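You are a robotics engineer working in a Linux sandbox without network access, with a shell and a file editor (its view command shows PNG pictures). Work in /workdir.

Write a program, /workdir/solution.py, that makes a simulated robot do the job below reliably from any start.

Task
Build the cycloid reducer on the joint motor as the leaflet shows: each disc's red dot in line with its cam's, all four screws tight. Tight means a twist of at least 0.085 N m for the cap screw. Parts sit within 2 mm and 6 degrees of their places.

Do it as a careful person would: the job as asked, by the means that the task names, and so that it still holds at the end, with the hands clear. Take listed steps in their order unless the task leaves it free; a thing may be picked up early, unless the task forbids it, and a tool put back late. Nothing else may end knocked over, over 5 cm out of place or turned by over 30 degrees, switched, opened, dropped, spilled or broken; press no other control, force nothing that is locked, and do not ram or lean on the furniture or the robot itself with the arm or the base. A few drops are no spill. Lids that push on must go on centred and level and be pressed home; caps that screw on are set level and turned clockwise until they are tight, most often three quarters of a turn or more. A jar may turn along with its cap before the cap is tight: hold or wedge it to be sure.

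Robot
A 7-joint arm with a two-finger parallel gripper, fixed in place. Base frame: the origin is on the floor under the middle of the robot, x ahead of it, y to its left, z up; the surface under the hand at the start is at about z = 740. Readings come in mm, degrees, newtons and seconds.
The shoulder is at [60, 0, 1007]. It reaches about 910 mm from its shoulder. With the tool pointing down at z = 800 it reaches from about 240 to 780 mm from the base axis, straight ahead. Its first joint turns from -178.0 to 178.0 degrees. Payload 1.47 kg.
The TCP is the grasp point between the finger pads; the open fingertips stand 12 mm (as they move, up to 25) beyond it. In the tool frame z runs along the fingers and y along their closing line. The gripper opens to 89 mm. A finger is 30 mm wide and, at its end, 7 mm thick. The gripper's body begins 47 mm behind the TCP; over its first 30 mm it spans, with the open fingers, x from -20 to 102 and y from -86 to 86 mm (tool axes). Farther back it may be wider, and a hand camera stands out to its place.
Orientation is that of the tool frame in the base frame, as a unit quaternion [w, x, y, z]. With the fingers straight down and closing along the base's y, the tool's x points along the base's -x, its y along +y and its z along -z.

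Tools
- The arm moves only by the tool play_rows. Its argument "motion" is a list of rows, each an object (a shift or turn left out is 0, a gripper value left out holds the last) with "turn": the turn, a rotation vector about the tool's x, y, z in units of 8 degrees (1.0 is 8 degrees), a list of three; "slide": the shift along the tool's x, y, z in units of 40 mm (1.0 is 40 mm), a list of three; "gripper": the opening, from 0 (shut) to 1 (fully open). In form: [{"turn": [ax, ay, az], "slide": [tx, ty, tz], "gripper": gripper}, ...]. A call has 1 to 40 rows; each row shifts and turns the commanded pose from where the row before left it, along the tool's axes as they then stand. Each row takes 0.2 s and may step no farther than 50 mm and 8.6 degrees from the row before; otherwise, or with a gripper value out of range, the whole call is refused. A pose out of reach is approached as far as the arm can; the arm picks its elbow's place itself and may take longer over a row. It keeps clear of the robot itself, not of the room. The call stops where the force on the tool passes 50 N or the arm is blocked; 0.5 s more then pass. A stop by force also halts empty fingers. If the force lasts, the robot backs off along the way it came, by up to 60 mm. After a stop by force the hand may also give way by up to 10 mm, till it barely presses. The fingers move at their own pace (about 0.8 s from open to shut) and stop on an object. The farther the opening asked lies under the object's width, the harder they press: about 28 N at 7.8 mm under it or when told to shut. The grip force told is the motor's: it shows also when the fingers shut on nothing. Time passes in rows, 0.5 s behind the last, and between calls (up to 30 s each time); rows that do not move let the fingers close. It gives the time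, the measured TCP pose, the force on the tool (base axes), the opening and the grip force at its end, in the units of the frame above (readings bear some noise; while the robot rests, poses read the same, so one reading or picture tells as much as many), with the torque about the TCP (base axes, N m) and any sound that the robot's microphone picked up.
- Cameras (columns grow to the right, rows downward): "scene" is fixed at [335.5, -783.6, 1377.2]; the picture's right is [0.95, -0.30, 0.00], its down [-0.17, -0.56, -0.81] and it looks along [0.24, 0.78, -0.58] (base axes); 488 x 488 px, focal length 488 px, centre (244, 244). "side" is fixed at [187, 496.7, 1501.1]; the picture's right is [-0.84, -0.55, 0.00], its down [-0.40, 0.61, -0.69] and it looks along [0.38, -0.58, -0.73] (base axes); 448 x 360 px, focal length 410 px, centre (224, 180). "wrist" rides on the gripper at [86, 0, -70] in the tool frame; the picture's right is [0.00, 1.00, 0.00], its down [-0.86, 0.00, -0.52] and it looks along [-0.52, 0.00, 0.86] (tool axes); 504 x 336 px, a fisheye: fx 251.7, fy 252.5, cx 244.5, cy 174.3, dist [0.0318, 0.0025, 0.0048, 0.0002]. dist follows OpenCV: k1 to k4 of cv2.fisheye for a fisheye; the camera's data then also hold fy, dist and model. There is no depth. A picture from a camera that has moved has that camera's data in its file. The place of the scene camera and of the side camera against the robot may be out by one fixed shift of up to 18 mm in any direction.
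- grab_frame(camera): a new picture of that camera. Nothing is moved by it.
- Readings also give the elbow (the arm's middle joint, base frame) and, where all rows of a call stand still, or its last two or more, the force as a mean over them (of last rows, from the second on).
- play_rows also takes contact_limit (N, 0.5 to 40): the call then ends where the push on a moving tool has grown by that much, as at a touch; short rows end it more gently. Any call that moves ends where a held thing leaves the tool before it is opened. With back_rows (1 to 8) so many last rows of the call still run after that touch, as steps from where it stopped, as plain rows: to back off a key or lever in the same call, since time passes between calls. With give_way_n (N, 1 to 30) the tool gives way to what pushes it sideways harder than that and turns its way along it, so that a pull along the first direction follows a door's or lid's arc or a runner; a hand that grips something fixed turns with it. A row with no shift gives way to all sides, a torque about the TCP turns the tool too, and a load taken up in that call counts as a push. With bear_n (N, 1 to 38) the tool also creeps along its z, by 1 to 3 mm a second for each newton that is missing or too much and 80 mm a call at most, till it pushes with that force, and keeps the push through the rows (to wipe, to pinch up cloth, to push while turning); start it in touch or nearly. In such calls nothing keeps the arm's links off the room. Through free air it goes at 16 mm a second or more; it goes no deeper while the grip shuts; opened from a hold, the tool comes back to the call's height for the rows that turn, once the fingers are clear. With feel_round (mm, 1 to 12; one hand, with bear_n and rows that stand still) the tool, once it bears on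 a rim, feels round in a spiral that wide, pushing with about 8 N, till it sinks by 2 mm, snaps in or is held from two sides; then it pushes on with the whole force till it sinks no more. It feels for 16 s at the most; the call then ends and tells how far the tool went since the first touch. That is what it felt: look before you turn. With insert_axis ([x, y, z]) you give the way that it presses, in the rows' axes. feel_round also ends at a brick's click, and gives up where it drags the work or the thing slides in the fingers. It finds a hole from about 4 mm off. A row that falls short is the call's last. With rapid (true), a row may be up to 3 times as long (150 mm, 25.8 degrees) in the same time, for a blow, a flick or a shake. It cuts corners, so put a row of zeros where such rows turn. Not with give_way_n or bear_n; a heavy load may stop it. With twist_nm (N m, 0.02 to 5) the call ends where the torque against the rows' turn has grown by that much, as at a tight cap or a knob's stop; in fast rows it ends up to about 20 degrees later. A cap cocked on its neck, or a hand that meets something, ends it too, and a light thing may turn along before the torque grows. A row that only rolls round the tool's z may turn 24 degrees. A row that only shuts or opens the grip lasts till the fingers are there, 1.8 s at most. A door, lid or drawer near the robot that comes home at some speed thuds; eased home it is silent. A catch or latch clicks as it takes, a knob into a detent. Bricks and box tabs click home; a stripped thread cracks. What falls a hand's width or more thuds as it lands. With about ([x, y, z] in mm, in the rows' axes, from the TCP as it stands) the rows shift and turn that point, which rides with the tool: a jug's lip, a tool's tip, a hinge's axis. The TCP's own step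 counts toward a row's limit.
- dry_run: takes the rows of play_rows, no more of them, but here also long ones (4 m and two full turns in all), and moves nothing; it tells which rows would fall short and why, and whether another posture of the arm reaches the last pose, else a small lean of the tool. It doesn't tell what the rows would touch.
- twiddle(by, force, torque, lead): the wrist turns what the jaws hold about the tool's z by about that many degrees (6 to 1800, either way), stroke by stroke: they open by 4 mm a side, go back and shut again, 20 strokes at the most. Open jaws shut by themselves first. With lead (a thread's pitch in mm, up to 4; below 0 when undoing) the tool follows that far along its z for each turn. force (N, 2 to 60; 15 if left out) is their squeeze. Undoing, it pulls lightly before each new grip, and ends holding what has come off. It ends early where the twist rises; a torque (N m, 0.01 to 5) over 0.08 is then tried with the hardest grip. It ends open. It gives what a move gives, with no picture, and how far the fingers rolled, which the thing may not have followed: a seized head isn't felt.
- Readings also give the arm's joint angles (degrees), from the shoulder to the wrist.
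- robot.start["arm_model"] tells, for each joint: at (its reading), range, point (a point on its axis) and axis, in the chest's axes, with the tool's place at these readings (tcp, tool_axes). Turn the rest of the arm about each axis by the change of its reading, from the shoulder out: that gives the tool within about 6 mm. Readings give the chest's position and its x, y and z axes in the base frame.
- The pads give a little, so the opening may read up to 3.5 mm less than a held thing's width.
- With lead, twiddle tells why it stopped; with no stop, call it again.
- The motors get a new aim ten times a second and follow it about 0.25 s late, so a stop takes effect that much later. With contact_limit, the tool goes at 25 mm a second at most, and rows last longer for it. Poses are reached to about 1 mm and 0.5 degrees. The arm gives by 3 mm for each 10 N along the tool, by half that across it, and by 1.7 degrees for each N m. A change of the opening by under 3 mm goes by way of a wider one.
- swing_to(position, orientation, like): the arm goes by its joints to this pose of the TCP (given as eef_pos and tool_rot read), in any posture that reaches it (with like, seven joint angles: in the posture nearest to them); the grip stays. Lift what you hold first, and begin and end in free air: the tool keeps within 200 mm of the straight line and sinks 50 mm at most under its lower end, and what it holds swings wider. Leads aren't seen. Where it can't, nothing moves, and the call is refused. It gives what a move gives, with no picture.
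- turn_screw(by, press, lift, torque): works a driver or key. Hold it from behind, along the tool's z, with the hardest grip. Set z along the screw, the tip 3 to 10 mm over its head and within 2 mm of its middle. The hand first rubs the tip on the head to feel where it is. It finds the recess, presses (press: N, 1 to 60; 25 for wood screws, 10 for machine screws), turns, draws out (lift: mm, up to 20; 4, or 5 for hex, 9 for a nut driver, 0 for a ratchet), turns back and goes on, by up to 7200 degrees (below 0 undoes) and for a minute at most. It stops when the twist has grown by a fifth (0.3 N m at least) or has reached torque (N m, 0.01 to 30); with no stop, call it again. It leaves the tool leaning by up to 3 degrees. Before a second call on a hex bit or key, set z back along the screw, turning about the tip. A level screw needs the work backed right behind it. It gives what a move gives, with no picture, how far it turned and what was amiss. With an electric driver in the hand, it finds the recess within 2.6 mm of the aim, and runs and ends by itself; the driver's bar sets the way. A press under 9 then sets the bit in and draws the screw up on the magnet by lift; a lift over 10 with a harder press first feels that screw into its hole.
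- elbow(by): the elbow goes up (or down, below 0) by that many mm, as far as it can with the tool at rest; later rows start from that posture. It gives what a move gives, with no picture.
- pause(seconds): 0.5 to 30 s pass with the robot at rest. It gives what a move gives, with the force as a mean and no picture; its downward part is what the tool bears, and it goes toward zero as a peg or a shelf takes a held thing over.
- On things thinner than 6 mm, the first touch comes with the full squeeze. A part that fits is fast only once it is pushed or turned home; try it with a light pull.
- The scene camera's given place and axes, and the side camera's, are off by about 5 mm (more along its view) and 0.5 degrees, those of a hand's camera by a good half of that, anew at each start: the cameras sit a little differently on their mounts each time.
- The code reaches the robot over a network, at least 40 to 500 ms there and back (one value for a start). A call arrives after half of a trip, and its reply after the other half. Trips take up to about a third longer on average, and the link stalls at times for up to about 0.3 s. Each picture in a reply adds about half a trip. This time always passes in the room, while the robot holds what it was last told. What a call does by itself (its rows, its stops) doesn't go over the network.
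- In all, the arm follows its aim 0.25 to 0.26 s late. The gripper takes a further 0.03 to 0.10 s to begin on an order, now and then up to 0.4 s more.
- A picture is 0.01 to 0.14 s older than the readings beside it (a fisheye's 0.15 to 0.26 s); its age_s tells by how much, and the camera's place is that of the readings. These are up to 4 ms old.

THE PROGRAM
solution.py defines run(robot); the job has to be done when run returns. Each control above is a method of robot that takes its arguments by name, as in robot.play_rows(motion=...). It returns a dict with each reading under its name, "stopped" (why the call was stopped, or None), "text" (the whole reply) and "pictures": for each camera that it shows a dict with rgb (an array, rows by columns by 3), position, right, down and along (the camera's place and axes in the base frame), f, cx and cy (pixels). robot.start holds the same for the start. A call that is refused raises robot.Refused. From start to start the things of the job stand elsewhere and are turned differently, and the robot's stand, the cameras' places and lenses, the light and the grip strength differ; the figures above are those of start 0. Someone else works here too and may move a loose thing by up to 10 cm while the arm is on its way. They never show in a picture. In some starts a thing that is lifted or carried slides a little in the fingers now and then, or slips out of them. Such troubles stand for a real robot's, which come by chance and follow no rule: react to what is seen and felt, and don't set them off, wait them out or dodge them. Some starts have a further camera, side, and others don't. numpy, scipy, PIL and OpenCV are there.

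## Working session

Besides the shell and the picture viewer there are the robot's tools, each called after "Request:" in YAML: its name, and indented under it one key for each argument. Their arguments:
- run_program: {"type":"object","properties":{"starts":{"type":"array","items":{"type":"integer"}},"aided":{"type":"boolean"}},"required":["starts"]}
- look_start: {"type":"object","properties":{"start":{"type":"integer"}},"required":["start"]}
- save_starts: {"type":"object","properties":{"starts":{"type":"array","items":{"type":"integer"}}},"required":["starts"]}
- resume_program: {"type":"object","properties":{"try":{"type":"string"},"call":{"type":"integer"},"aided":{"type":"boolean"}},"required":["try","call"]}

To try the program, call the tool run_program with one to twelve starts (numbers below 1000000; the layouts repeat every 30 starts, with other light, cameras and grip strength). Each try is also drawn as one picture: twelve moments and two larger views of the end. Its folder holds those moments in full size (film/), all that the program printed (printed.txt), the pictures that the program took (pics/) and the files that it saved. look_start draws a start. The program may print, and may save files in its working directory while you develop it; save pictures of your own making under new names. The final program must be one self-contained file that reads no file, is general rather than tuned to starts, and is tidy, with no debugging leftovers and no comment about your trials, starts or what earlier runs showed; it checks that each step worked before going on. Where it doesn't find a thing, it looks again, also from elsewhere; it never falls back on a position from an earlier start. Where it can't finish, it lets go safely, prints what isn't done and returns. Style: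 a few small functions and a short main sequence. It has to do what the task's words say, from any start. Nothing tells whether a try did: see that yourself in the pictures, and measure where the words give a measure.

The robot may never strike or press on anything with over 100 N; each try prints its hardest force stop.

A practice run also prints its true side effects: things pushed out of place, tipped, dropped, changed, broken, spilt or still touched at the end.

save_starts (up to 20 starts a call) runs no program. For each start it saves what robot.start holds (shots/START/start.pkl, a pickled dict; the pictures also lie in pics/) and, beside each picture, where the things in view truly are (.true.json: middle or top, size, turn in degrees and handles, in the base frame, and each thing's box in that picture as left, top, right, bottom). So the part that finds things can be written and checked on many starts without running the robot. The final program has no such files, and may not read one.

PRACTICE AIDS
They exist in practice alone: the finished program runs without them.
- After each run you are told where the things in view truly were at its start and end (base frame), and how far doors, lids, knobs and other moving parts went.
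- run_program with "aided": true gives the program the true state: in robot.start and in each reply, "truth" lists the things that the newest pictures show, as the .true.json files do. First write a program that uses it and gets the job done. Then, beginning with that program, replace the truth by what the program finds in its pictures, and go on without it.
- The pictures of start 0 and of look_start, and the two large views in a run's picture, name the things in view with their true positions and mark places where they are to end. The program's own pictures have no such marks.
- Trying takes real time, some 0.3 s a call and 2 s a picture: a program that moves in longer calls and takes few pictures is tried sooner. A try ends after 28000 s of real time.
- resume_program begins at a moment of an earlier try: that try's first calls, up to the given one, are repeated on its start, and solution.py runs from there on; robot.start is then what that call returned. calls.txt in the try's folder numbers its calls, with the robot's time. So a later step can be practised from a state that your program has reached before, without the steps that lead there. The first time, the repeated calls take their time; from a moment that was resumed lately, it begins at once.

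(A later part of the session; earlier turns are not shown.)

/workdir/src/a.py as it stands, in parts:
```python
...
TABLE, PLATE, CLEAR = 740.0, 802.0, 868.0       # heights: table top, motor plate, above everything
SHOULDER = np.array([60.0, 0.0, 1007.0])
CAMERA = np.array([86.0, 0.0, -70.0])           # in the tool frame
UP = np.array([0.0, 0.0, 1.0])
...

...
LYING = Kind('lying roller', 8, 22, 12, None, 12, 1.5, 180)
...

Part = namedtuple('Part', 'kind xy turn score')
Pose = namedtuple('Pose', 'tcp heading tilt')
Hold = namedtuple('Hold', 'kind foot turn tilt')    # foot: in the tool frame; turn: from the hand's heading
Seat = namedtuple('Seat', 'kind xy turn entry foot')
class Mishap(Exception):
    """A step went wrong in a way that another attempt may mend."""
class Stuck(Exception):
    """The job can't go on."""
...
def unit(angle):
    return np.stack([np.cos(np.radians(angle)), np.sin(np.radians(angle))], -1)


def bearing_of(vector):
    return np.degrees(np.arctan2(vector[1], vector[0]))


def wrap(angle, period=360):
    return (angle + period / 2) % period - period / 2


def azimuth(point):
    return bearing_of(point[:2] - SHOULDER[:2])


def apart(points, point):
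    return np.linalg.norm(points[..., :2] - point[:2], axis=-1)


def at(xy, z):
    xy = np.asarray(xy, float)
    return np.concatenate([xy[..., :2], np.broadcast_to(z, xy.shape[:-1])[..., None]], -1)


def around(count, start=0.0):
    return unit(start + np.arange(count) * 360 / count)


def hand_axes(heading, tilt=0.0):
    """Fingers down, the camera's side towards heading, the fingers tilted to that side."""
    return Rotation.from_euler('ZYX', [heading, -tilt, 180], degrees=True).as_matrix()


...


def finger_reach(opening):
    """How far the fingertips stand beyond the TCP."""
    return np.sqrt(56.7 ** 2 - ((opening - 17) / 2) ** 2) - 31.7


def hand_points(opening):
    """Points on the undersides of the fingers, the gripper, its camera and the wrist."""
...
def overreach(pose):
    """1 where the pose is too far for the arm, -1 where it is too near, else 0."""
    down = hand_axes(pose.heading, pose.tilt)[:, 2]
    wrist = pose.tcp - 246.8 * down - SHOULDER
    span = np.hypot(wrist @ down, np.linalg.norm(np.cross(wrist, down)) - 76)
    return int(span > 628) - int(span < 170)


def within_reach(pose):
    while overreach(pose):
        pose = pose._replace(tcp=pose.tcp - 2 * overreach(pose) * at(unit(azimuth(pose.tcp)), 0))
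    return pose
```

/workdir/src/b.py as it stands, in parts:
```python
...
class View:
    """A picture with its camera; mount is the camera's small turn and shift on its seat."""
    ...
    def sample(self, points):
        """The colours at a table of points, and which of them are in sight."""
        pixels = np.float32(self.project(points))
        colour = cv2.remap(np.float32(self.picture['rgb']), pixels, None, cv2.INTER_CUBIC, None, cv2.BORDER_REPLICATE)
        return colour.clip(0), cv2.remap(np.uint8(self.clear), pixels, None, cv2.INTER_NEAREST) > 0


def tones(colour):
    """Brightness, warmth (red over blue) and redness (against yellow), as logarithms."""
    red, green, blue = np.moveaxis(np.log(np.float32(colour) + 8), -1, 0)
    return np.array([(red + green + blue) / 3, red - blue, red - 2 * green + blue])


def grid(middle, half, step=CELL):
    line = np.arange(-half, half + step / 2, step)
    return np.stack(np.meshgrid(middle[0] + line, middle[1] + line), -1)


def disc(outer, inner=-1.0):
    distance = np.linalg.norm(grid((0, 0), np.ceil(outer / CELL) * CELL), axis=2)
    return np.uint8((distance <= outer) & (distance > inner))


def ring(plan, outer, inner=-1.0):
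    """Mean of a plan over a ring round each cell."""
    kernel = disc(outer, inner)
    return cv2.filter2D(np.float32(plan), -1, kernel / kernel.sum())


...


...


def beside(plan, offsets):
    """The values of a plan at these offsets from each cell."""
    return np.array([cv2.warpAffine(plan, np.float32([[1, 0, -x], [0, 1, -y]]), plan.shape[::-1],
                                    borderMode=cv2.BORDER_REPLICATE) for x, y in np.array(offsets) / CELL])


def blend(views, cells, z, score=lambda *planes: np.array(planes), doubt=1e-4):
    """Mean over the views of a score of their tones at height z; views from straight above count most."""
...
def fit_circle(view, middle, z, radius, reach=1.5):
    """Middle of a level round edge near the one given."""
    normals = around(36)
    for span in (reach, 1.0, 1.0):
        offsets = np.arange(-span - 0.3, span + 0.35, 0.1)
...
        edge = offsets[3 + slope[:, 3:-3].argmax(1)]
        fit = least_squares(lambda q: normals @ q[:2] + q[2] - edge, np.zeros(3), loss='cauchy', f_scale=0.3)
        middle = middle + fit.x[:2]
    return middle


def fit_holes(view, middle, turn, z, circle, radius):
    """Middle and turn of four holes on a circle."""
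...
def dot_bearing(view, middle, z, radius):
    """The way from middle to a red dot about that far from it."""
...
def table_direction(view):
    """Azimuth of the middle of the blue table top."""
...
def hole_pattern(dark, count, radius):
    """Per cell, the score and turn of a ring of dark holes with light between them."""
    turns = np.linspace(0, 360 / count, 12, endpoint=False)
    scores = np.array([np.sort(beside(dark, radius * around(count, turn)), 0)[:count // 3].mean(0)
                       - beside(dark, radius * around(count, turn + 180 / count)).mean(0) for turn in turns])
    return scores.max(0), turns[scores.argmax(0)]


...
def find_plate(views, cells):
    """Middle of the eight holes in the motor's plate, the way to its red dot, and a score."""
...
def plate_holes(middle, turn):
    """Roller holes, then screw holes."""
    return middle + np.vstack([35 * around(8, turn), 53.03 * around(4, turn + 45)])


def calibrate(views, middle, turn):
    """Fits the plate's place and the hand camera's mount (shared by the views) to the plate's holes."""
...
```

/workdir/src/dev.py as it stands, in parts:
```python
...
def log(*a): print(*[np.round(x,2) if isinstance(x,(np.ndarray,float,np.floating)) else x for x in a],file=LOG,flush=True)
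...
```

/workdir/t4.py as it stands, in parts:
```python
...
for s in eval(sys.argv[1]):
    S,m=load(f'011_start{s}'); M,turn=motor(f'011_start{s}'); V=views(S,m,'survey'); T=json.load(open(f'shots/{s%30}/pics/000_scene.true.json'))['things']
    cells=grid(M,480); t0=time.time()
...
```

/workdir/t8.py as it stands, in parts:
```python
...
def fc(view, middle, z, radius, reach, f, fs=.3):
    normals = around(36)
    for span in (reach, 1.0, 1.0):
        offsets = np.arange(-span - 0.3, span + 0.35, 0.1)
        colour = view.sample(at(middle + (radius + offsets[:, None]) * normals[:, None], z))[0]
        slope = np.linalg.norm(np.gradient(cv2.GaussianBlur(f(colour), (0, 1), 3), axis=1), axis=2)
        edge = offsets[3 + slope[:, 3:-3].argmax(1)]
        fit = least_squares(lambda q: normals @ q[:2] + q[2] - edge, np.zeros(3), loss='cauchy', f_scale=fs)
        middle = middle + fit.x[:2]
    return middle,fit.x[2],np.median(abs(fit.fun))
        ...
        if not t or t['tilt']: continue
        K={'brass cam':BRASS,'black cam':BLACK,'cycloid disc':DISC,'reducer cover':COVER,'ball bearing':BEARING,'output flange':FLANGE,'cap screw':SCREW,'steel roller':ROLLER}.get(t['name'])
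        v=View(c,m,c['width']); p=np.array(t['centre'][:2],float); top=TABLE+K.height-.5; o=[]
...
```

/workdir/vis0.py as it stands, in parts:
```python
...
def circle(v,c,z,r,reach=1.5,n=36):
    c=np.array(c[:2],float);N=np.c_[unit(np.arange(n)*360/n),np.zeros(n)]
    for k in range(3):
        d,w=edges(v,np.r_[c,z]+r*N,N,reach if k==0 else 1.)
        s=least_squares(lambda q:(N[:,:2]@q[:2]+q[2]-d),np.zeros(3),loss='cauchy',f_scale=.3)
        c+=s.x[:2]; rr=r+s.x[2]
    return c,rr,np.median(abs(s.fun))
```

```bash
cd /workdir && python3 - <<'EOF'
s=open('src/b.py').read()
old="""        colour = view.sample(at(middle + (radius + offsets[:, None]) * normals[:, None], z))[0]
        slope = np.linalg.norm(np.gradient(cv2.GaussianBlur(np.sqrt(colour + 10), (0, 1), 3), axis=1), axis=2)
"""
new="""        colour = np.sqrt(view.sample(at(middle + (radius + offsets[:, None]) * normals[:, None], z))[0] + 10)
        vivid = cv2.GaussianBlur(2 * colour - colour.mean(2, keepdims=True), (0, 1), 3)
        slope = np.linalg.norm(np.gradient(vivid, axis=1), axis=2)
"""
assert old in s
open('src/b.py','w').write(s.replace(old,new))
s=open('src/a.py').read()
i=s.index('# edge: radius'); j=s.index("Part = namedtuple")
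s=s[:i]+"""# rim: radius and height of a round edge; width, tips: the grip and its height; period: the part's symmetry
Kind = namedtuple('Kind', 'name count radius height rim width tips period')
COVER = Kind('cover', 1, 58, 54, (20.3, 53.5), 52, 45.5, 90)
FLANGE = Kind('flange', 1, 25, 55, (25, 30.5), 24, 38, 90)
BEARING = Kind('bearing', 1, 20, 10, (17.6, 9.5), 40, 3.5, 1)
BRASS = Kind('brass cam', 1, 10, 10, (10, 9.5), 20, 2, 360)
BLACK = Kind('black cam', 1, 10, 10, (10, 9.5), 20, 2, 360)
DISC = Kind('disc', 2, 31, 10, (10.3, 9.5), 59.3, 2, 360)
ROLLER = Kind('roller', 8, 6, 44, (5.7, 43.5), 12, 33, 180)
LYING = Kind('lying roller', 8, 22, 12, None, 12, 1.5, 180)
SCREW = Kind('screw', 4, 5, 60, (4.5, 59.5), 10, 52, 1)

"""+s[j:]
open('src/a.py','w').write(s)
EOF
cat > src/d.py <<'EOF'
# ---------------------------------------------------------------- finding the parts

def bare_table(table):
    return lambda light, warm, red: (abs(warm - table[1] + 0.205) < 0.295) & (light > table[0] - 1)


def pale_spots(table):
    def score(light, warm, red):
        pale = ring(warm + light / 2, 2)
        steel = (ring(abs(red - table[2] - 0.05), 4.5) < 0.12) & (ring(light, 4) > table[0] - 0.35)
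        return (steel * (ring(pale, 4.5) - np.sort(beside(pale, 9.5 * around(12)), 0)[-4])).clip(-0.05, 0.18)
    return score


def dark_spots(light, warm, red):
    return (np.sort(beside(light, 9 * around(12)), 0)[4] - ring(light, 4)).clip(0, 1)


def pale_bars(light, warm, bare):
    """Per cell, the score and the way of a roller lying there."""
    pale, turns, scores = ring(warm + light / 2, 3), np.arange(0, 180, 7.5), []
    for turn in turns:
        sides = 10 * around(2, turn + 90)
        ridge = np.minimum(pale - beside(pale, sides).max(0), beside(bare, sides).min(0))
        along = beside(ridge, np.outer([-17, -8, 0, 8, 17, -30, 30], unit(turn)))
        scores.append(np.sort(along[:5], 0)[:2].mean(0) - along[5:].max(0).clip(0))
    return np.max(scores, 0), turns[np.argmax(scores, 0)]


def likeness(views, cells, table, bare):
    """For each kind, how much each cell looks like the middle of one (1 is just enough), and its turn."""
    light, warm, red = blend(views, cells, TABLE + 10)
    flange_warm, collar_light = blend(views, cells, TABLE + 31)[1], blend(views, cells, TABLE + 54)[0]
    holes = hole_pattern(-ring(light, 3), 4, 18.4)[0]
    bars, ways = pale_bars(light, warm, bare)
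    return ways, {
        COVER: (ring(collar_light, 40, 23) - ring(collar_light, 19)) / 0.7,
        FLANGE: (ring(flange_warm, 34, 28) - ring(flange_warm, 24)) / 0.35,
        BEARING: (ring(red, 18, 14) - np.maximum(ring(red, 10), ring(red, 26, 22))) / 0.15,
        BRASS: np.minimum(ring(red, 18, 13) - ring(red, 9), ring(warm, 9) - ring(warm, 18, 13)) / 0.08,
        BLACK: np.minimum(ring(light, 17, 13) - ring(light, 9), 6 * (ring(red, 9, 3) - ring(red, 17, 12))) / 0.42,
        DISC: np.minimum(holes, 3 * (ring(warm, 27, 12) - ring(warm, 38, 33))) / 0.24,
        LYING: bars / 0.22,
        ROLLER: blend(views, cells, TABLE + 44, pale_spots(table), 0.1) / 0.095,
        SCREW: blend(views, cells, TABLE + 60, dark_spots, 0.1) / 0.55}


def scan(views, cells, table, motor):
    """The loose parts in sight, and how surely each cell is bare table."""
    bare = blend(views, cells, TABLE + 4, bare_table(table), 0.1)
    unseen = np.uint8(blend(views, cells, TABLE + 30, lambda *_: 1.0, 0.1) < 0.4)
    sight = CELL * cv2.distanceTransform(np.pad(1 - unseen, 1), cv2.DIST_L2, 5)[1:-1, 1:-1]
    room = np.minimum(apart(cells, motor) - 56, 870 - apart(cells, SHOULDER))
    ways, scores = likeness(views, cells, table, bare)
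    parts = []
    for kind, score in scores.items():
        score = score * (sight > kind.radius + 8)
        if kind is not SCREW:
            score *= ring(bare, kind.radius + 15, kind.radius + 3) > 0.25
        for _ in range(kind.count + 3 * (kind.count > 2)):
            score *= room > min(0.7 * kind.radius, 15)
            best = np.unravel_index(score.argmax(), score.shape)
            if score[best] < 1:
                break
            parts.append(Part(kind, cells[best], ways[best], score[best]))
            room = np.minimum(room, apart(cells, cells[best]) - kind.radius)
    return parts, bare


def measure(view, kind, xy, foot=TABLE):
    """Middle and turn of a part that stands at about xy."""
    z, turn = foot + kind.rim[1], 0.0
    xy = fit_circle(view, xy, z, kind.rim[0], 2.0)
    if kind in (BRASS, BLACK):
        turn = dot_bearing(view, xy, z, 6.4)
    elif kind is DISC:
        xy, turn = fit_holes(view, xy, dot_bearing(view, xy, z, 22) + 45, z, 18.4, 4.8)
        turn -= 45
    elif kind is COVER:
        light = tones(view.sample(at(xy + 53 * around(360).reshape(4, 90, 2), z - 10))[0])[0].sum(0)
        xy, turn = fit_holes(view, xy, np.argmin(light + np.roll(light, 2) + np.roll(light, -2)), z - 10, 53, 3.6)
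        turn -= 45
    return xy, turn


def pin_turn(view, foot, heading):
    """Turn of a held flange, from the pins that show past its rim against the table."""
    cells = grid(foot, 30, 0.3)
    light, warm, _ = tones(view.sample(at(cells, foot[2] + 1))[0])
    ahead = (cells - foot[:2]) @ unit(heading) > 5
    beyond = ahead & (abs(apart(cells, foot) - 25) < 3)
    light, warm = light - np.median(light[beyond]), warm - np.median(warm[beyond])
    side = unit(heading + 90)
    middle = foot[:2] + side * np.mean((cells[ahead & (warm < -0.3)] - foot[:2]) @ side)
    shown = ahead & (cv2.erode(np.uint8(warm > -0.15), np.ones((5, 5))) > 0)
    cells, odd = cells[shown], (abs(light) + abs(warm))[shown].clip(0, 0.15)

    def score(turn):
        gap = np.min([apart(cells, pin) for pin in middle + 18.4 * around(4, turn + 45)], 0)
        return (odd[gap < 2.5] - odd[abs(gap - 4.5) < 1.5].mean()).sum() / np.sqrt((gap < 2.5).sum() + 30)
    return max(np.arange(0, 90, 0.5), key=score)


# ---------------------------------------------------------------- the bench

class Bench:
    """What is known of the table: the motor, the heights of the fixed things, the loose parts."""

    def __init__(self, arm):
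        self.arm, self.sweeps = arm, 0
        self.way = table_direction(View(arm.robot.start['pictures']['scene'], np.zeros(6)))
        self.cells = grid(SHOULDER[:2] + 520 * unit(self.way), 560)
        views = self.find_motor()
        self.table = np.median(blend(views, grid(self.motor, 150, 5), TABLE).reshape(3, -1), 1)
        self.chart(views)

    def sweep(self):
        """Pictures of the whole table, each time from other places."""
        shift, self.sweeps = (0, 8, -8)[self.sweeps % 3], self.sweeps + 1
        self.arm.unwind(self.way)
        views = []
        for radius, tilt, first, count in ((345, 8, -44, 5), (470, 15, 50, 6), (600, 28, -42, 7)):
            for way in self.way + shift + np.linspace(first, -first, count):
                self.arm.move(Pose(at(SHOULDER[:2] + (radius + 2 * shift) * unit(way), 940), way, tilt), 0, rest=1)
                views.append(self.arm.look())
        return views

    def find_motor(self):
        """Finds the motor's plate, and tunes the hand camera on it."""
        for _ in range(3):
            views = self.sweep()
            middle, turn, score = find_plate(views, self.cells)
            if score < 0.1:
                continue
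            close = []
            for heading, ahead, aside, z, tilt in (
                    (0, 0, 0, 1040, 15), (0, 0, 70, 970, 15), (0, 60, 0, 960, 0), (0, 0, -70, 970, 15),
                    (110, 15, 60, 970, 12), (110, 15, -50, 970, 12), (-110, 15, 50, 970, 12), (-110, 15, -60, 970, 12)):
                heading += azimuth(middle)
                eye = at(middle + ahead * unit(heading) + aside * unit(heading + 90), z)
                self.arm.move(eye_pose(eye, heading, tilt), 89, rest=2)
                close.append(self.arm.look())
            self.motor, self.turn, misfit = calibrate(close, *find_plate(close[:1], grid(middle, 70))[:2])
            if misfit < 0.5:
                return views
        raise Stuck('the motor was not found')

    def chart(self, views):
        """Lists the loose parts and maps the heights of all else."""
        self.parts, bare = scan(views, self.cells, self.table, self.motor)
        _, patches, sizes, _ = cv2.connectedComponentsWithStats(opened(bare > 0.3, 10))
        outline = cv2.convexHull(cv2.findNonZero(np.uint8(patches == 1 + sizes[1:, -1].argmax())))
        self.top = cv2.fillConvexPoly(np.zeros(bare.shape, np.uint8), outline, 1) > 0
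        fixed = (bare < 0.3) & (self.top | (apart(self.cells, SHOULDER) > 700))
        for part in self.parts:
            fixed &= (part.kind is SCREW) | (apart(self.cells, part.xy) > part.kind.radius + 3)
        fixed = opened(fixed, 5)
        orange = blend(views, self.cells, 855, lambda light, warm, red: warm > self.table[1] + 0.65, 0.05) > 0.5
        self.heights = TABLE + np.max([
            25 * fixed, 1.5 * depth(opened(fixed, 60)), 125 * cv2.dilate(opened(orange, 6), disc(10)),
            *(40 * fixed * (apart(self.cells, part.xy) < 35) for part in self.parts if part.kind is SCREW),
            *(rise * (apart(self.cells, self.motor) < radius) for rise, radius in ((120, 28), (108, 60)))], 0)

    def risks(self, poses, opening, ignore=None):
        """For each pose, how near the hand comes to anything: 0 is well clear, 0.5 touches."""
        heights = self.heights
        for part in self.parts:
            if part is not ignore:
                heights = np.maximum(heights, (TABLE + part.kind.height) * (apart(self.cells, part.xy) < part.kind.radius))
        hand, blur = hand_points(opening), np.vstack([radius * around(8, 15 * radius) for radius in (2, 4, 7)])
        for pose in poses:
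            points = pose.tcp + hand @ hand_axes(pose.heading, pose.tilt).T
            index = np.rint((points[:, None, :2] + blur - self.cells[0, 0]) / CELL).astype(int).clip(0, len(heights) - 1)
            hits = (heights[index[..., 1], index[..., 0]] > points[:, 2:] - 1).mean(1)
            yield hits.max() + hits.sum() / 50

    def safest(self, choices, opening, ignore=None):
        """The best of some (cost, pose) that the arm reaches."""
        choices = [(cost, pose) for cost, pose in choices if not overreach(pose._replace(tcp=pose.tcp + 50 * UP))
                   and not overreach(pose) and abs(wrap(pose.heading - azimuth(pose.tcp))) < 140]
        if not choices:
            raise Mishap('a part is out of reach')
        costs = [cost + risk + abs(wrap(pose.heading - azimuth(pose.tcp))) / 3000
                 for (cost, pose), risk in zip(choices, self.risks([pose for _, pose in choices], opening, ignore))]
        return choices[np.argmin(costs)][1]

    def free_spot(self, near):
        """A bare place in easy reach."""
        room = depth(self.top & (self.heights == TABLE))
        for part in self.parts:
            room = np.minimum(room, apart(self.cells, part.xy) - part.kind.radius)
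        worth = room.clip(0, 90) - apart(self.cells, near) / 20 - abs(apart(self.cells, SHOULDER) - 500).clip(110)
        return self.cells[np.unravel_index(worth.argmax(), worth.shape)]

    def look_round(self, xy):
        """Brings the list of parts up to date round a place."""
        way, views = azimuth(xy), []
        for aside in (50, -50):
            eye = at(xy + aside * unit(way + 90), 1000)
            self.arm.travel(eye_pose(eye, way, np.interp(apart(xy, SHOULDER), (400, 750), (12, 25))), 89, rest=1)
            views.append(self.arm.look())
        found = [part for part in scan(views, grid(xy, 150), self.table, self.motor)[0] if apart(part.xy, xy) < 70]
        self.parts = found + [old for old in self.parts if apart(old.xy, xy) > 25
                              and all(apart(old.xy, new.xy) > 10 for new in found)]

    def look_down(self, xy, top):
        """A picture from straight above a place, from as low as is safe."""
        choices = [(z / 2000 + tilt / 1000 + apart(pose.tcp, within_reach(pose).tcp) / 200, within_reach(pose))
                   for z in (max(top + 135, 915), 950, 1000) for tilt in (12, 25) for turn in (0, -50, 50, -100, 100)
                   for pose in [eye_pose(at(xy, z), azimuth(xy) + turn, tilt)]]
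        self.arm.travel(self.safest(choices, 89), 89, rest=2)
        return self.arm.look()

    def find(self, kinds):
        """One of these kinds of part, as just seen and measured from close by."""
        for attempt in range(3):
            if attempt:
                self.chart(self.sweep())
            for _ in range(8):
                known = [part for part in self.parts if part.kind in kinds]
                if not known:
                    break
                guess = max(known, key=lambda part: part.score)
                self.look_round(guess.xy)
                for i, part in enumerate(self.parts):
                    if part.kind in kinds and apart(part.xy, guess.xy) < 25:
                        if part.kind is not LYING:
                            view = self.look_down(part.xy, TABLE + part.kind.height)
                            self.parts[i] = Part(part.kind, *measure(view, part.kind, part.xy), part.score)
                        return self.parts[i]
        raise Stuck(f'no {kinds[0].name} was found')


EOF
cat > src/c.py <<'EOF'
# ---------------------------------------------------------------- the arm

class Arm:
    """The robot's calls, with the last readings and what the hand holds."""

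    def __init__(self, robot):
        self.robot, self.mount, self.hold = robot, np.zeros(6), None
        self.read(robot.start)

    def read(self, reply):
        w, x, y, z = reply['tool_rot']
        self.reply, self.tcp, self.width = reply, np.array(reply['eef_pos'], float), reply['grip_width']
        self.axes = Rotation.from_quat([x, y, z, w]).as_matrix()
        self.heading = bearing_of(self.axes[:2, 1]) + 90
        self.tilt = np.degrees(np.arctan2(self.axes[2, 0], -self.axes[2, 2]))
        return reply['stopped']

    def play(self, rows, **options):
        stopped = self.read(self.robot.play_rows(motion=rows, **options))
        if self.hold and (self.width < self.hold.kind.width - 4 or 'left the tool' in (stopped or '')):
            name, self.hold = self.hold.kind.name, None
            self.play([{}] * 4)
            raise Mishap(f'the {name} slipped out of the fingers')
        return stopped

    def move(self, pose, opening=None, step=45, rest=0, **options):
        """Goes in a straight line, rolling the way that keeps the last joint in its range."""
        tcp, heading, tilt = within_reach(pose)
        first = azimuth(self.tcp) + wrap(self.heading - azimuth(self.tcp))
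        last = azimuth(tcp) + wrap(heading - azimuth(tcp))
        way = tcp - self.tcp
        count = int(max(np.linalg.norm(way) / step, np.hypot(last - first, tilt - self.tilt) / 7.5)) + 1
        rows, axes = [], self.axes
        for share in np.arange(1, count + 1) / count:
            after = hand_axes(first + share * (last - first), self.tilt + share * (tilt - self.tilt))
            rows.append({'slide': (way @ axes / count / 40).tolist(),
                         'turn': (Rotation.from_matrix(axes.T @ after).as_rotvec(degrees=True) / 8).tolist()})
            axes = after
        if opening is not None:
            rows[0]['gripper'] = opening / 89
        rows += [{}] * rest
        return any(self.play(rows[i:i + 40], **options) for i in range(0, len(rows), 40))

    def lift(self, rise, **options):
        return self.move(Pose(self.tcp + rise * UP, self.heading, self.tilt), **options)

    def travel(self, pose, opening=None, **options):
        """Goes to a pose by a way above everything on the table."""
        height = CLEAR + (max(26, np.linalg.norm(self.hold.foot)) if self.hold else 26)
        if self.tcp[2] < height - 5:
            self.lift(height - self.tcp[2])
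        if pose.tcp[2] < height - 5:
            self.move(pose._replace(tcp=at(pose.tcp, height)), opening)
        if self.move(pose, opening, **options):
            raise Mishap('the hand met something on its way')

    def settle(self, pose):
        """Takes out the error that a move leaves."""
        for gain in (1, 1 / 2, 1 / 3, 1 / 4):
            self.move(pose._replace(tcp=self.tcp + gain * (pose.tcp - self.tcp)))
            if apart(self.tcp, pose.tcp) < 0.35:
                break

    def grip(self, opening):
        self.hold = None
        self.play([{'gripper': opening / 89}])

    def unwind(self, way):
        """Takes the posture with the elbow up and the camera outwards, well above the table."""
        self.lift(max(0, 1000 - self.tcp[2]))
        x, y, z, w = Rotation.from_matrix(hand_axes(way)).as_quat().tolist()
        place = at(SHOULDER[:2] + 400 * unit(way), 1030).tolist()
        self.read(self.robot.swing_to(position=place, orientation=[w, x, y, z], like=[way, 0, 0, 110, 0, 70, 0]))

    def look(self):
        return View(self.robot.grab_frame(camera='wrist')['pictures']['wrist'], self.mount, self.width)


EOF
cat > src/e.py <<'EOF'
# ---------------------------------------------------------------- handling

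def grasps(part, seat):
    """(cost, pose) of the ways to grip a part; only a plain one from above serves to put it in."""
    kind = part.kind
    for tilt, shift in ((0, 0), (0, 9), (0, -9), (15, -12), (25, -12), (35, -12), (STANDING_TILT, -12)):
        for i, heading in enumerate(part.turn + np.linspace(0, 360, {LYING: 2, DISC: 14}.get(kind, 36), False)):
            contact, cost = part.xy, 0.3 * (shift != 0) + tilt / 400
            if kind is LYING:
                contact, cost = part.xy - 13 * unit(heading), 0.3 * (tilt != STANDING_TILT)
            elif kind is DISC and shift:
                contact = part.xy - (-1) ** i * 6.8 * unit(heading)
            elif kind is DISC:
                heading += 90
            if not shift and abs(wrap(seat.turn + heading - part.turn - azimuth(seat.xy), kind.period)) > 135:
                continue
            pad = at(contact, TABLE + kind.tips + 3 * np.sin(np.radians(tilt)))
            yield cost, Pose(pad - hand_axes(heading, tilt) @ [shift, 0, finger_reach(kind.width)], heading, tilt)


def pick(arm, bench, part, seat):
    """Grips a part where it stands."""
    kind, opening = part.kind, part.kind.width + 9
    pose = bench.safest(grasps(part, seat), opening, part)
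    above = pose._replace(tcp=pose.tcp + (kind.height - kind.tips + 5) * UP)
    arm.travel(above._replace(tcp=above.tcp + 35 * UP), opening)
    blocked = arm.move(above, step=5, contact_limit=5)
    if not blocked:
        arm.settle(above)
        blocked = arm.move(pose, step=4, contact_limit=5)
    if blocked and arm.tcp[2] > pose.tcp[2] + 4:
        raise Mishap(f'the fingers did not get down beside the {kind.name}')
    arm.grip(0)
    if abs(arm.width - kind.width) > 2.5:
        arm.grip(opening)
        raise Mishap(f'the grip missed the {kind.name}')
    bench.parts = [other for other in bench.parts if other is not part]
    foot = (at(part.xy, TABLE) - arm.tcp) @ arm.axes * [1, 0, 1]
    turn = part.turn - arm.heading
    if kind is DISC:
        xy, turn = measure(arm.look(), kind, part.xy)
        foot, turn = (at(xy, TABLE) - arm.tcp) @ arm.axes, turn - arm.heading
    arm.hold = Hold(kind, foot, turn, pose.tilt)


def set_down(arm, bench):
    """Stands what the hand holds on a free place."""
    kind, foot, _, tilt = arm.hold
    spot = bench.free_spot(arm.tcp)
    if kind is LYING and tilt == STANDING_TILT:
        kind, foot, tilt = ROLLER, foot + [22, 0, 6] @ hand_axes(0, tilt), tilt - 90
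    pose = bench.safest([(0, Pose(at(spot, TABLE) - hand_axes(heading, tilt) @ foot, heading, tilt))
                         for heading in range(0, 360, 20)], kind.width + 12)
    arm.travel(pose._replace(tcp=pose.tcp + 14 * UP))
    arm.move(pose._replace(tcp=pose.tcp - 8 * UP), step=2, contact_limit=3)
    arm.grip(kind.width + 12)
    arm.lift(kind.height, step=10)
    bench.parts.append(Part(kind, spot, 0, np.inf))


def fetch(arm, bench, seat):
    """Gets the part for a seat into a plain grip from above, by way of a free place if need be."""
    for _ in range(4):
        pick(arm, bench, bench.find((ROLLER, LYING) if seat.kind is ROLLER else (seat.kind,)), seat)
        if arm.hold.kind is seat.kind and arm.hold.tilt == 0 and abs(arm.hold.foot[0]) < 5:
            break
        set_down(arm, bench)
    else:
        raise Mishap(f'the {seat.kind.name} could not be gripped from above')
    if seat.kind is FLANGE:
        spot = bench.free_spot(arm.tcp)
        arm.travel(Pose(at(spot + 45 * unit(azimuth(spot)), CLEAR + arm.hold.foot[2]), azimuth(spot), 0), rest=2)
        turn = pin_turn(arm.look(), arm.tcp + arm.axes @ arm.hold.foot, arm.heading)
        arm.hold = arm.hold._replace(turn=turn - arm.heading)
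    elif seat.kind is ROLLER:
        arm.hold = arm.hold._replace(turn=90)


def sink(arm, home):
    """Lowers the held part onto its seat, feeling round where it catches; tells whether it is home."""
    for _ in range(5):
        start = arm.tcp[2]
        arm.lift(home.tcp[2] - 5 - start, step=2, contact_limit=5)
        if arm.tcp[2] > home.tcp[2] + 3:
            arm.play([{}] * 3, bear_n=10, feel_round=3)
        if arm.tcp[2] < home.tcp[2] + 3 or arm.tcp[2] > start - 1:
            break
    return abs(arm.tcp[2] - home.tcp[2]) < 3 and apart(arm.tcp, home.tcp) < 4


def insert(arm, seat):
    """Puts the held part on its seat and presses it home."""
    kind, foot, turn, _ = arm.hold
    way = azimuth(seat.xy) + 75 * (kind is SCREW)
    heading = way + wrap(seat.turn - turn - way, kind.period)
    for twist in (0, 3, -3, 6, -6) if kind in (FLANGE, BRASS, BLACK) else (0, 0):
        home = Pose(at(seat.xy, seat.foot) - hand_axes(heading + twist) @ foot, heading + twist, 0)
        above = home._replace(tcp=home.tcp + (seat.entry + 3 - seat.foot) * UP)
        arm.travel(home._replace(tcp=home.tcp + (CLEAR - seat.foot) * UP))
        if not arm.move(above, step=5, contact_limit=5):
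            arm.settle(above)
        if sink(arm, home):
            if kind is not SCREW:
                arm.play([{}] * 4, bear_n=12)
            return
        arm.lift(above.tcp[2] - arm.tcp[2], step=5)
    raise Mishap(f'the {kind.name} did not go in')


def align_dot(arm, bench, seat):
    """Looks at a seated cam or disc, and turns it till its dot points the right way."""
    grip = Pose(arm.tcp, arm.heading, 0)
    for _ in range(4):
        arm.grip(seat.kind.width + 10)
        xy, turn = measure(bench.look_down(seat.xy, seat.foot + 10), seat.kind, seat.xy, seat.foot)
        error = wrap(turn - seat.turn)
        if apart(xy, seat.xy) > 2:
            break
        if abs(error) < (1.5 if seat.kind is DISC else 2.5):
            return
        arm.travel(grip._replace(tcp=grip.tcp + 14 * UP), seat.kind.width + 10)
        arm.move(grip, step=4, contact_limit=5)
        arm.settle(grip)
        arm.grip(0)
        grip = grip._replace(heading=grip.heading - error)
        arm.move(grip)
    raise Stuck(f'the {seat.kind.name} does not sit right')


def tighten(arm):
    """Turns a started screw with the fingers till it is tight."""
    arm.hold = None
    for _ in range(6):
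        if 'torque asked for' in (arm.read(arm.robot.twiddle(by=1800, force=20, torque=0.12, lead=0.3)) or ''):
            return
    raise Stuck('a screw does not get tight')


def fit(arm, bench, seat):
    """Fetches a part and builds it in, starting over after a mishap."""
    for _ in range(6):
        try:
            if arm.hold:
                set_down(arm, bench)
            fetch(arm, bench, seat)
            insert(arm, seat)
            break
        except Mishap as mishap:
            print(f'Trying again: {mishap}.')
    else:
        raise Stuck(f'the {seat.kind.name} could not be fitted')
    if seat.kind is SCREW:
        tighten(arm)
    elif seat.kind.period == 360:
        align_dot(arm, bench, seat)
    else:
        arm.grip(seat.kind.width + 6)
    arm.lift(20, step=10)


def seats(motor, turn):
    """The leaflet's steps in their order; turn is the way to the red dot on the motor's plate."""
    holes, offset = plate_holes(motor, turn), 2 * unit(turn)
    return [Seat(BRASS, motor + offset, turn, 832, PLATE),
            Seat(DISC, motor + offset, turn, 812.4, PLATE),
            Seat(BLACK, motor - offset, turn + 180, 832, 812.4),
            Seat(DISC, motor - offset, turn + 180, 822.8, 812.4),
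            *(Seat(ROLLER, hole, bearing_of(hole - motor), 822.4, 792) for hole in holes[[0, 4, 2, 6, 1, 5, 3, 7]]),
            Seat(FLANGE, motor, turn, 822.4, 803.5),
            Seat(BEARING, motor, turn, 858.5, 834.5),
            Seat(COVER, motor, turn, 838, PLATE),
            *(Seat(SCREW, hole, turn, 842, 798) for hole in holes[[8, 10, 9, 11]])]


def run(robot):
    arm, bench, left = Arm(robot), None, []
    try:
        bench = Bench(arm)
        left = seats(bench.motor, bench.turn)
        while left:
            fit(arm, bench, left[0])
            left.pop(0)
        print('The reducer is built.')
    except (Stuck, Mishap, robot.Refused) as trouble:
        print(f'Not finished: {trouble}. Not done:', ', '.join(seat.kind.name for seat in left) or 'everything')
        if arm.hold:
            set_down(arm, bench)
    arm.lift(max(0, 1000 - arm.tcp[2]))
EOF
python3 - <<'EOF'
s=open('/workdir/src/a.py').read()
s=s.replace("CELL = 1.5\n","CELL = 1.5                                      # of the plans of the table\nSTANDING_TILT = 48                              # of a grip that can stand a lying part up\n")
s=s.replace("def finger_reach(opening):",'''def eye_pose(eye, heading, tilt):
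    return Pose(eye - hand_axes(heading, tilt) @ CAMERA, heading, tilt)


def finger_reach(opening):''')
open('/workdir/src/a.py','w').write(s)
s=open('/workdir/src/b.py').read()
s=s.replace("def beside(plan, offsets):",'''def opened(mask, radius):
    """The mask without what is narrower than a disc."""
    return np.uint8(depth(depth(mask) <= radius) <= radius) & np.uint8(mask)


def depth(mask):
    """How far each cell lies inside a mask."""
    return CELL * cv2.distanceTransform(np.uint8(mask), cv2.DIST_L2, cv2.DIST_MASK_PRECISE)


def beside(plan, offsets):''')
open('/workdir/src/b.py','w').write(s)
s=open('/workdir/src/d.py').read()
s=s.replace("""    unseen = np.uint8(blend(views, cells, TABLE + 30, lambda *_: 1.0, 0.1) < 0.4)
    sight = CELL * cv2.distanceTransform(np.pad(1 - unseen, 1), cv2.DIST_L2, 5)[1:-1, 1:-1]
""","""    sight = depth(blend(views, cells, TABLE + 30, lambda *_: 1.0, 0.1) > 0.4)
""")
open('/workdir/src/d.py','w').write(s)
EOF
cat > dv.py <<'EOF'
import pickle,time,glob,sys,json
exec(''.join(open(f'/workdir/src/{n}.py').read() for n in 'abcde'))
np.set_printoptions(precision=2,suppress=True,linewidth=170)
def load(run):
    S=pickle.load(open(glob.glob(f'runs/{run}/shots.pkl')[-1],'rb')); m=S[-1]['mount'].copy()
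    return S,m
def views(S,m,tag): return [View(c,m,c['width']) for c in S if c['tag']==tag]
def out(rows,name='a'):
    w=max(sum(i.shape[1] for i in r) for r in rows)
    R=[]
    for r in rows:
        h=max(i.shape[0] for i in r); im=np.hstack([np.pad(i if i.ndim==3 else np.dstack([i]*3),((0,h-i.shape[0]),(0,0),(0,0))) for i in r]); R.append(np.pad(im,((0,0),(0,w-im.shape[1]),(0,0))))
    cv2.imwrite(f'v/{name}.png',np.vstack(R)[:,:,::-1].clip(0,255).astype(np.uint8))
def plan(v,c,z,half,res): return np.ascontiguousarray(v.sample(at(grid(c,half,res),z))[0])
def motor(run):
    l=[x for x in open(glob.glob(f'runs/{run}/log.txt')[-1]) if x.startswith('calib')][0].replace('[',' ').replace(']',' ').split()
    return np.array(l[1:3],float),float(l[3])
NAMES={'brass cam':BRASS,'black cam':BLACK,'cycloid disc':DISC,'reducer cover':COVER,'ball bearing':BEARING,'output flange':FLANGE,'cap screw':SCREW,'steel roller':ROLLER}
def things(s): return json.load(open(f'shots/{s%30}/pics/000_scene.true.json'))['things']
def offline(V,M,way):
    b=Bench.__new__(Bench); b.motor=M; b.way=way; b.cells=grid(SHOULDER[:2]+520*unit(way),560)
    b.table=np.median(blend(V,grid(M,150,5),TABLE).reshape(3,-1),1); b.chart(V); return b
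def chartpic(b,T=()):
    im=cv2.applyColorMap(np.uint8(((b.heights-740)*1.8).clip(0,255)),cv2.COLORMAP_TURBO)[:,:,::-1].copy(); im[~b.top&(b.heights==740)]=100
    px=lambda p:tuple(np.int32((np.array(p[:2])-b.cells[0,0])/CELL))
    for t in T: cv2.circle(im,px(t['centre']),2,(255,0,0),-1)
    for p in b.parts: cv2.circle(im,px(p.xy),int(p.kind.radius/CELL),(255,255,255),1); cv2.putText(im,f'{p.kind.name[:3]}{p.score:.1f}',px(p.xy+8),0,.35,(255,255,0),1)
    return im
EOF
cat > t9.py <<'EOF'
from dv import *
ims=[]
for s in eval(sys.argv[1]):
    S,m=load(f'011_start{s}'); M,turn=motor(f'011_start{s}'); V=views(S,m,'survey'); T=things(s); t0=time.time()
    way=float(open(f'runs/011_start{s}/log.txt').readline().split()[1])
    b=offline(V,M,way); ims.append(chartpic(b,T))
    miss=[t['name'] for t in T if not any(apart(p.xy,np.array(t['centre']))<6 and p.kind is (LYING if t['tilt']>45 else NAMES[t['name']]) for p in b.parts)]
    fp=[(p.kind.name,round(float(p.score),2)) for p in b.parts if not any(apart(p.xy,np.array(t['centre']))<(65 if p.kind is SCREW and 'screw' in t['name'] else 6) for t in T)]
    print(s,'miss',miss,'fp',fp,'screws',sum(p.kind is SCREW for p in b.parts),'%.0fs'%(time.time()-t0),flush=True)
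out([ims[:3],ims[3:]],sys.argv[2])
EOF
(OMP_NUM_THREADS=1 python3 t9.py "range(42,48)" a >o1.txt 2>&1 & OMP_NUM_THREADS=1 python3 t9.py "range(48,54)" b > o2.txt 2>&1; wait); cat o1.txt o2.txt
```

```text
42 miss [] fp [('roller', 1.07), ('roller', 1.07), ('roller', 1.06), ('roller', 1.06), ('screw', 1.11), ('screw', 1.1)] screws 6 30s
43 miss [] fp [('roller', 1.08), ('screw', 1.17), ('screw', 1.06)] screws 6 31s
44 miss [] fp [] screws 4 35s
45 miss [] fp [('screw', 1.14), ('screw', 1.03)] screws 6 32s
46 miss ['output flange'] fp [('flange', 1.99), ('lying roller', 1.08), ('roller', 1.11), ('screw', 1.06)] screws 5 31s
47 miss ['output flange'] fp [('flange', 1.83), ('lying roller', 1.12), ('roller', 1.1), ('roller', 1.03), ('screw', 1.07), ('screw', 1.06)] screws 6 31s
48 miss [] fp [('roller', 1.11), ('roller', 1.05), ('roller', 1.01), ('roller', 1.0), ('screw', 1.06), ('screw', 1.05), ('screw', 1.04)] screws 7 30s
49 miss [] fp [('roller', 1.02), ('screw', 1.12)] screws 5 32s
50 miss [] fp [('screw', 1.04)] screws 5 35s
51 miss [] fp [('screw', 1.03), ('screw', 1.0)] screws 6 31s
52 miss [] fp [('roller', 1.07), ('screw', 1.01), ('screw', 1.01)] screws 6 32s
53 miss [] fp [('roller', 1.1), ('roller', 1.06), ('roller', 1.03), ('screw', 1.06)] screws 5 31s
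```

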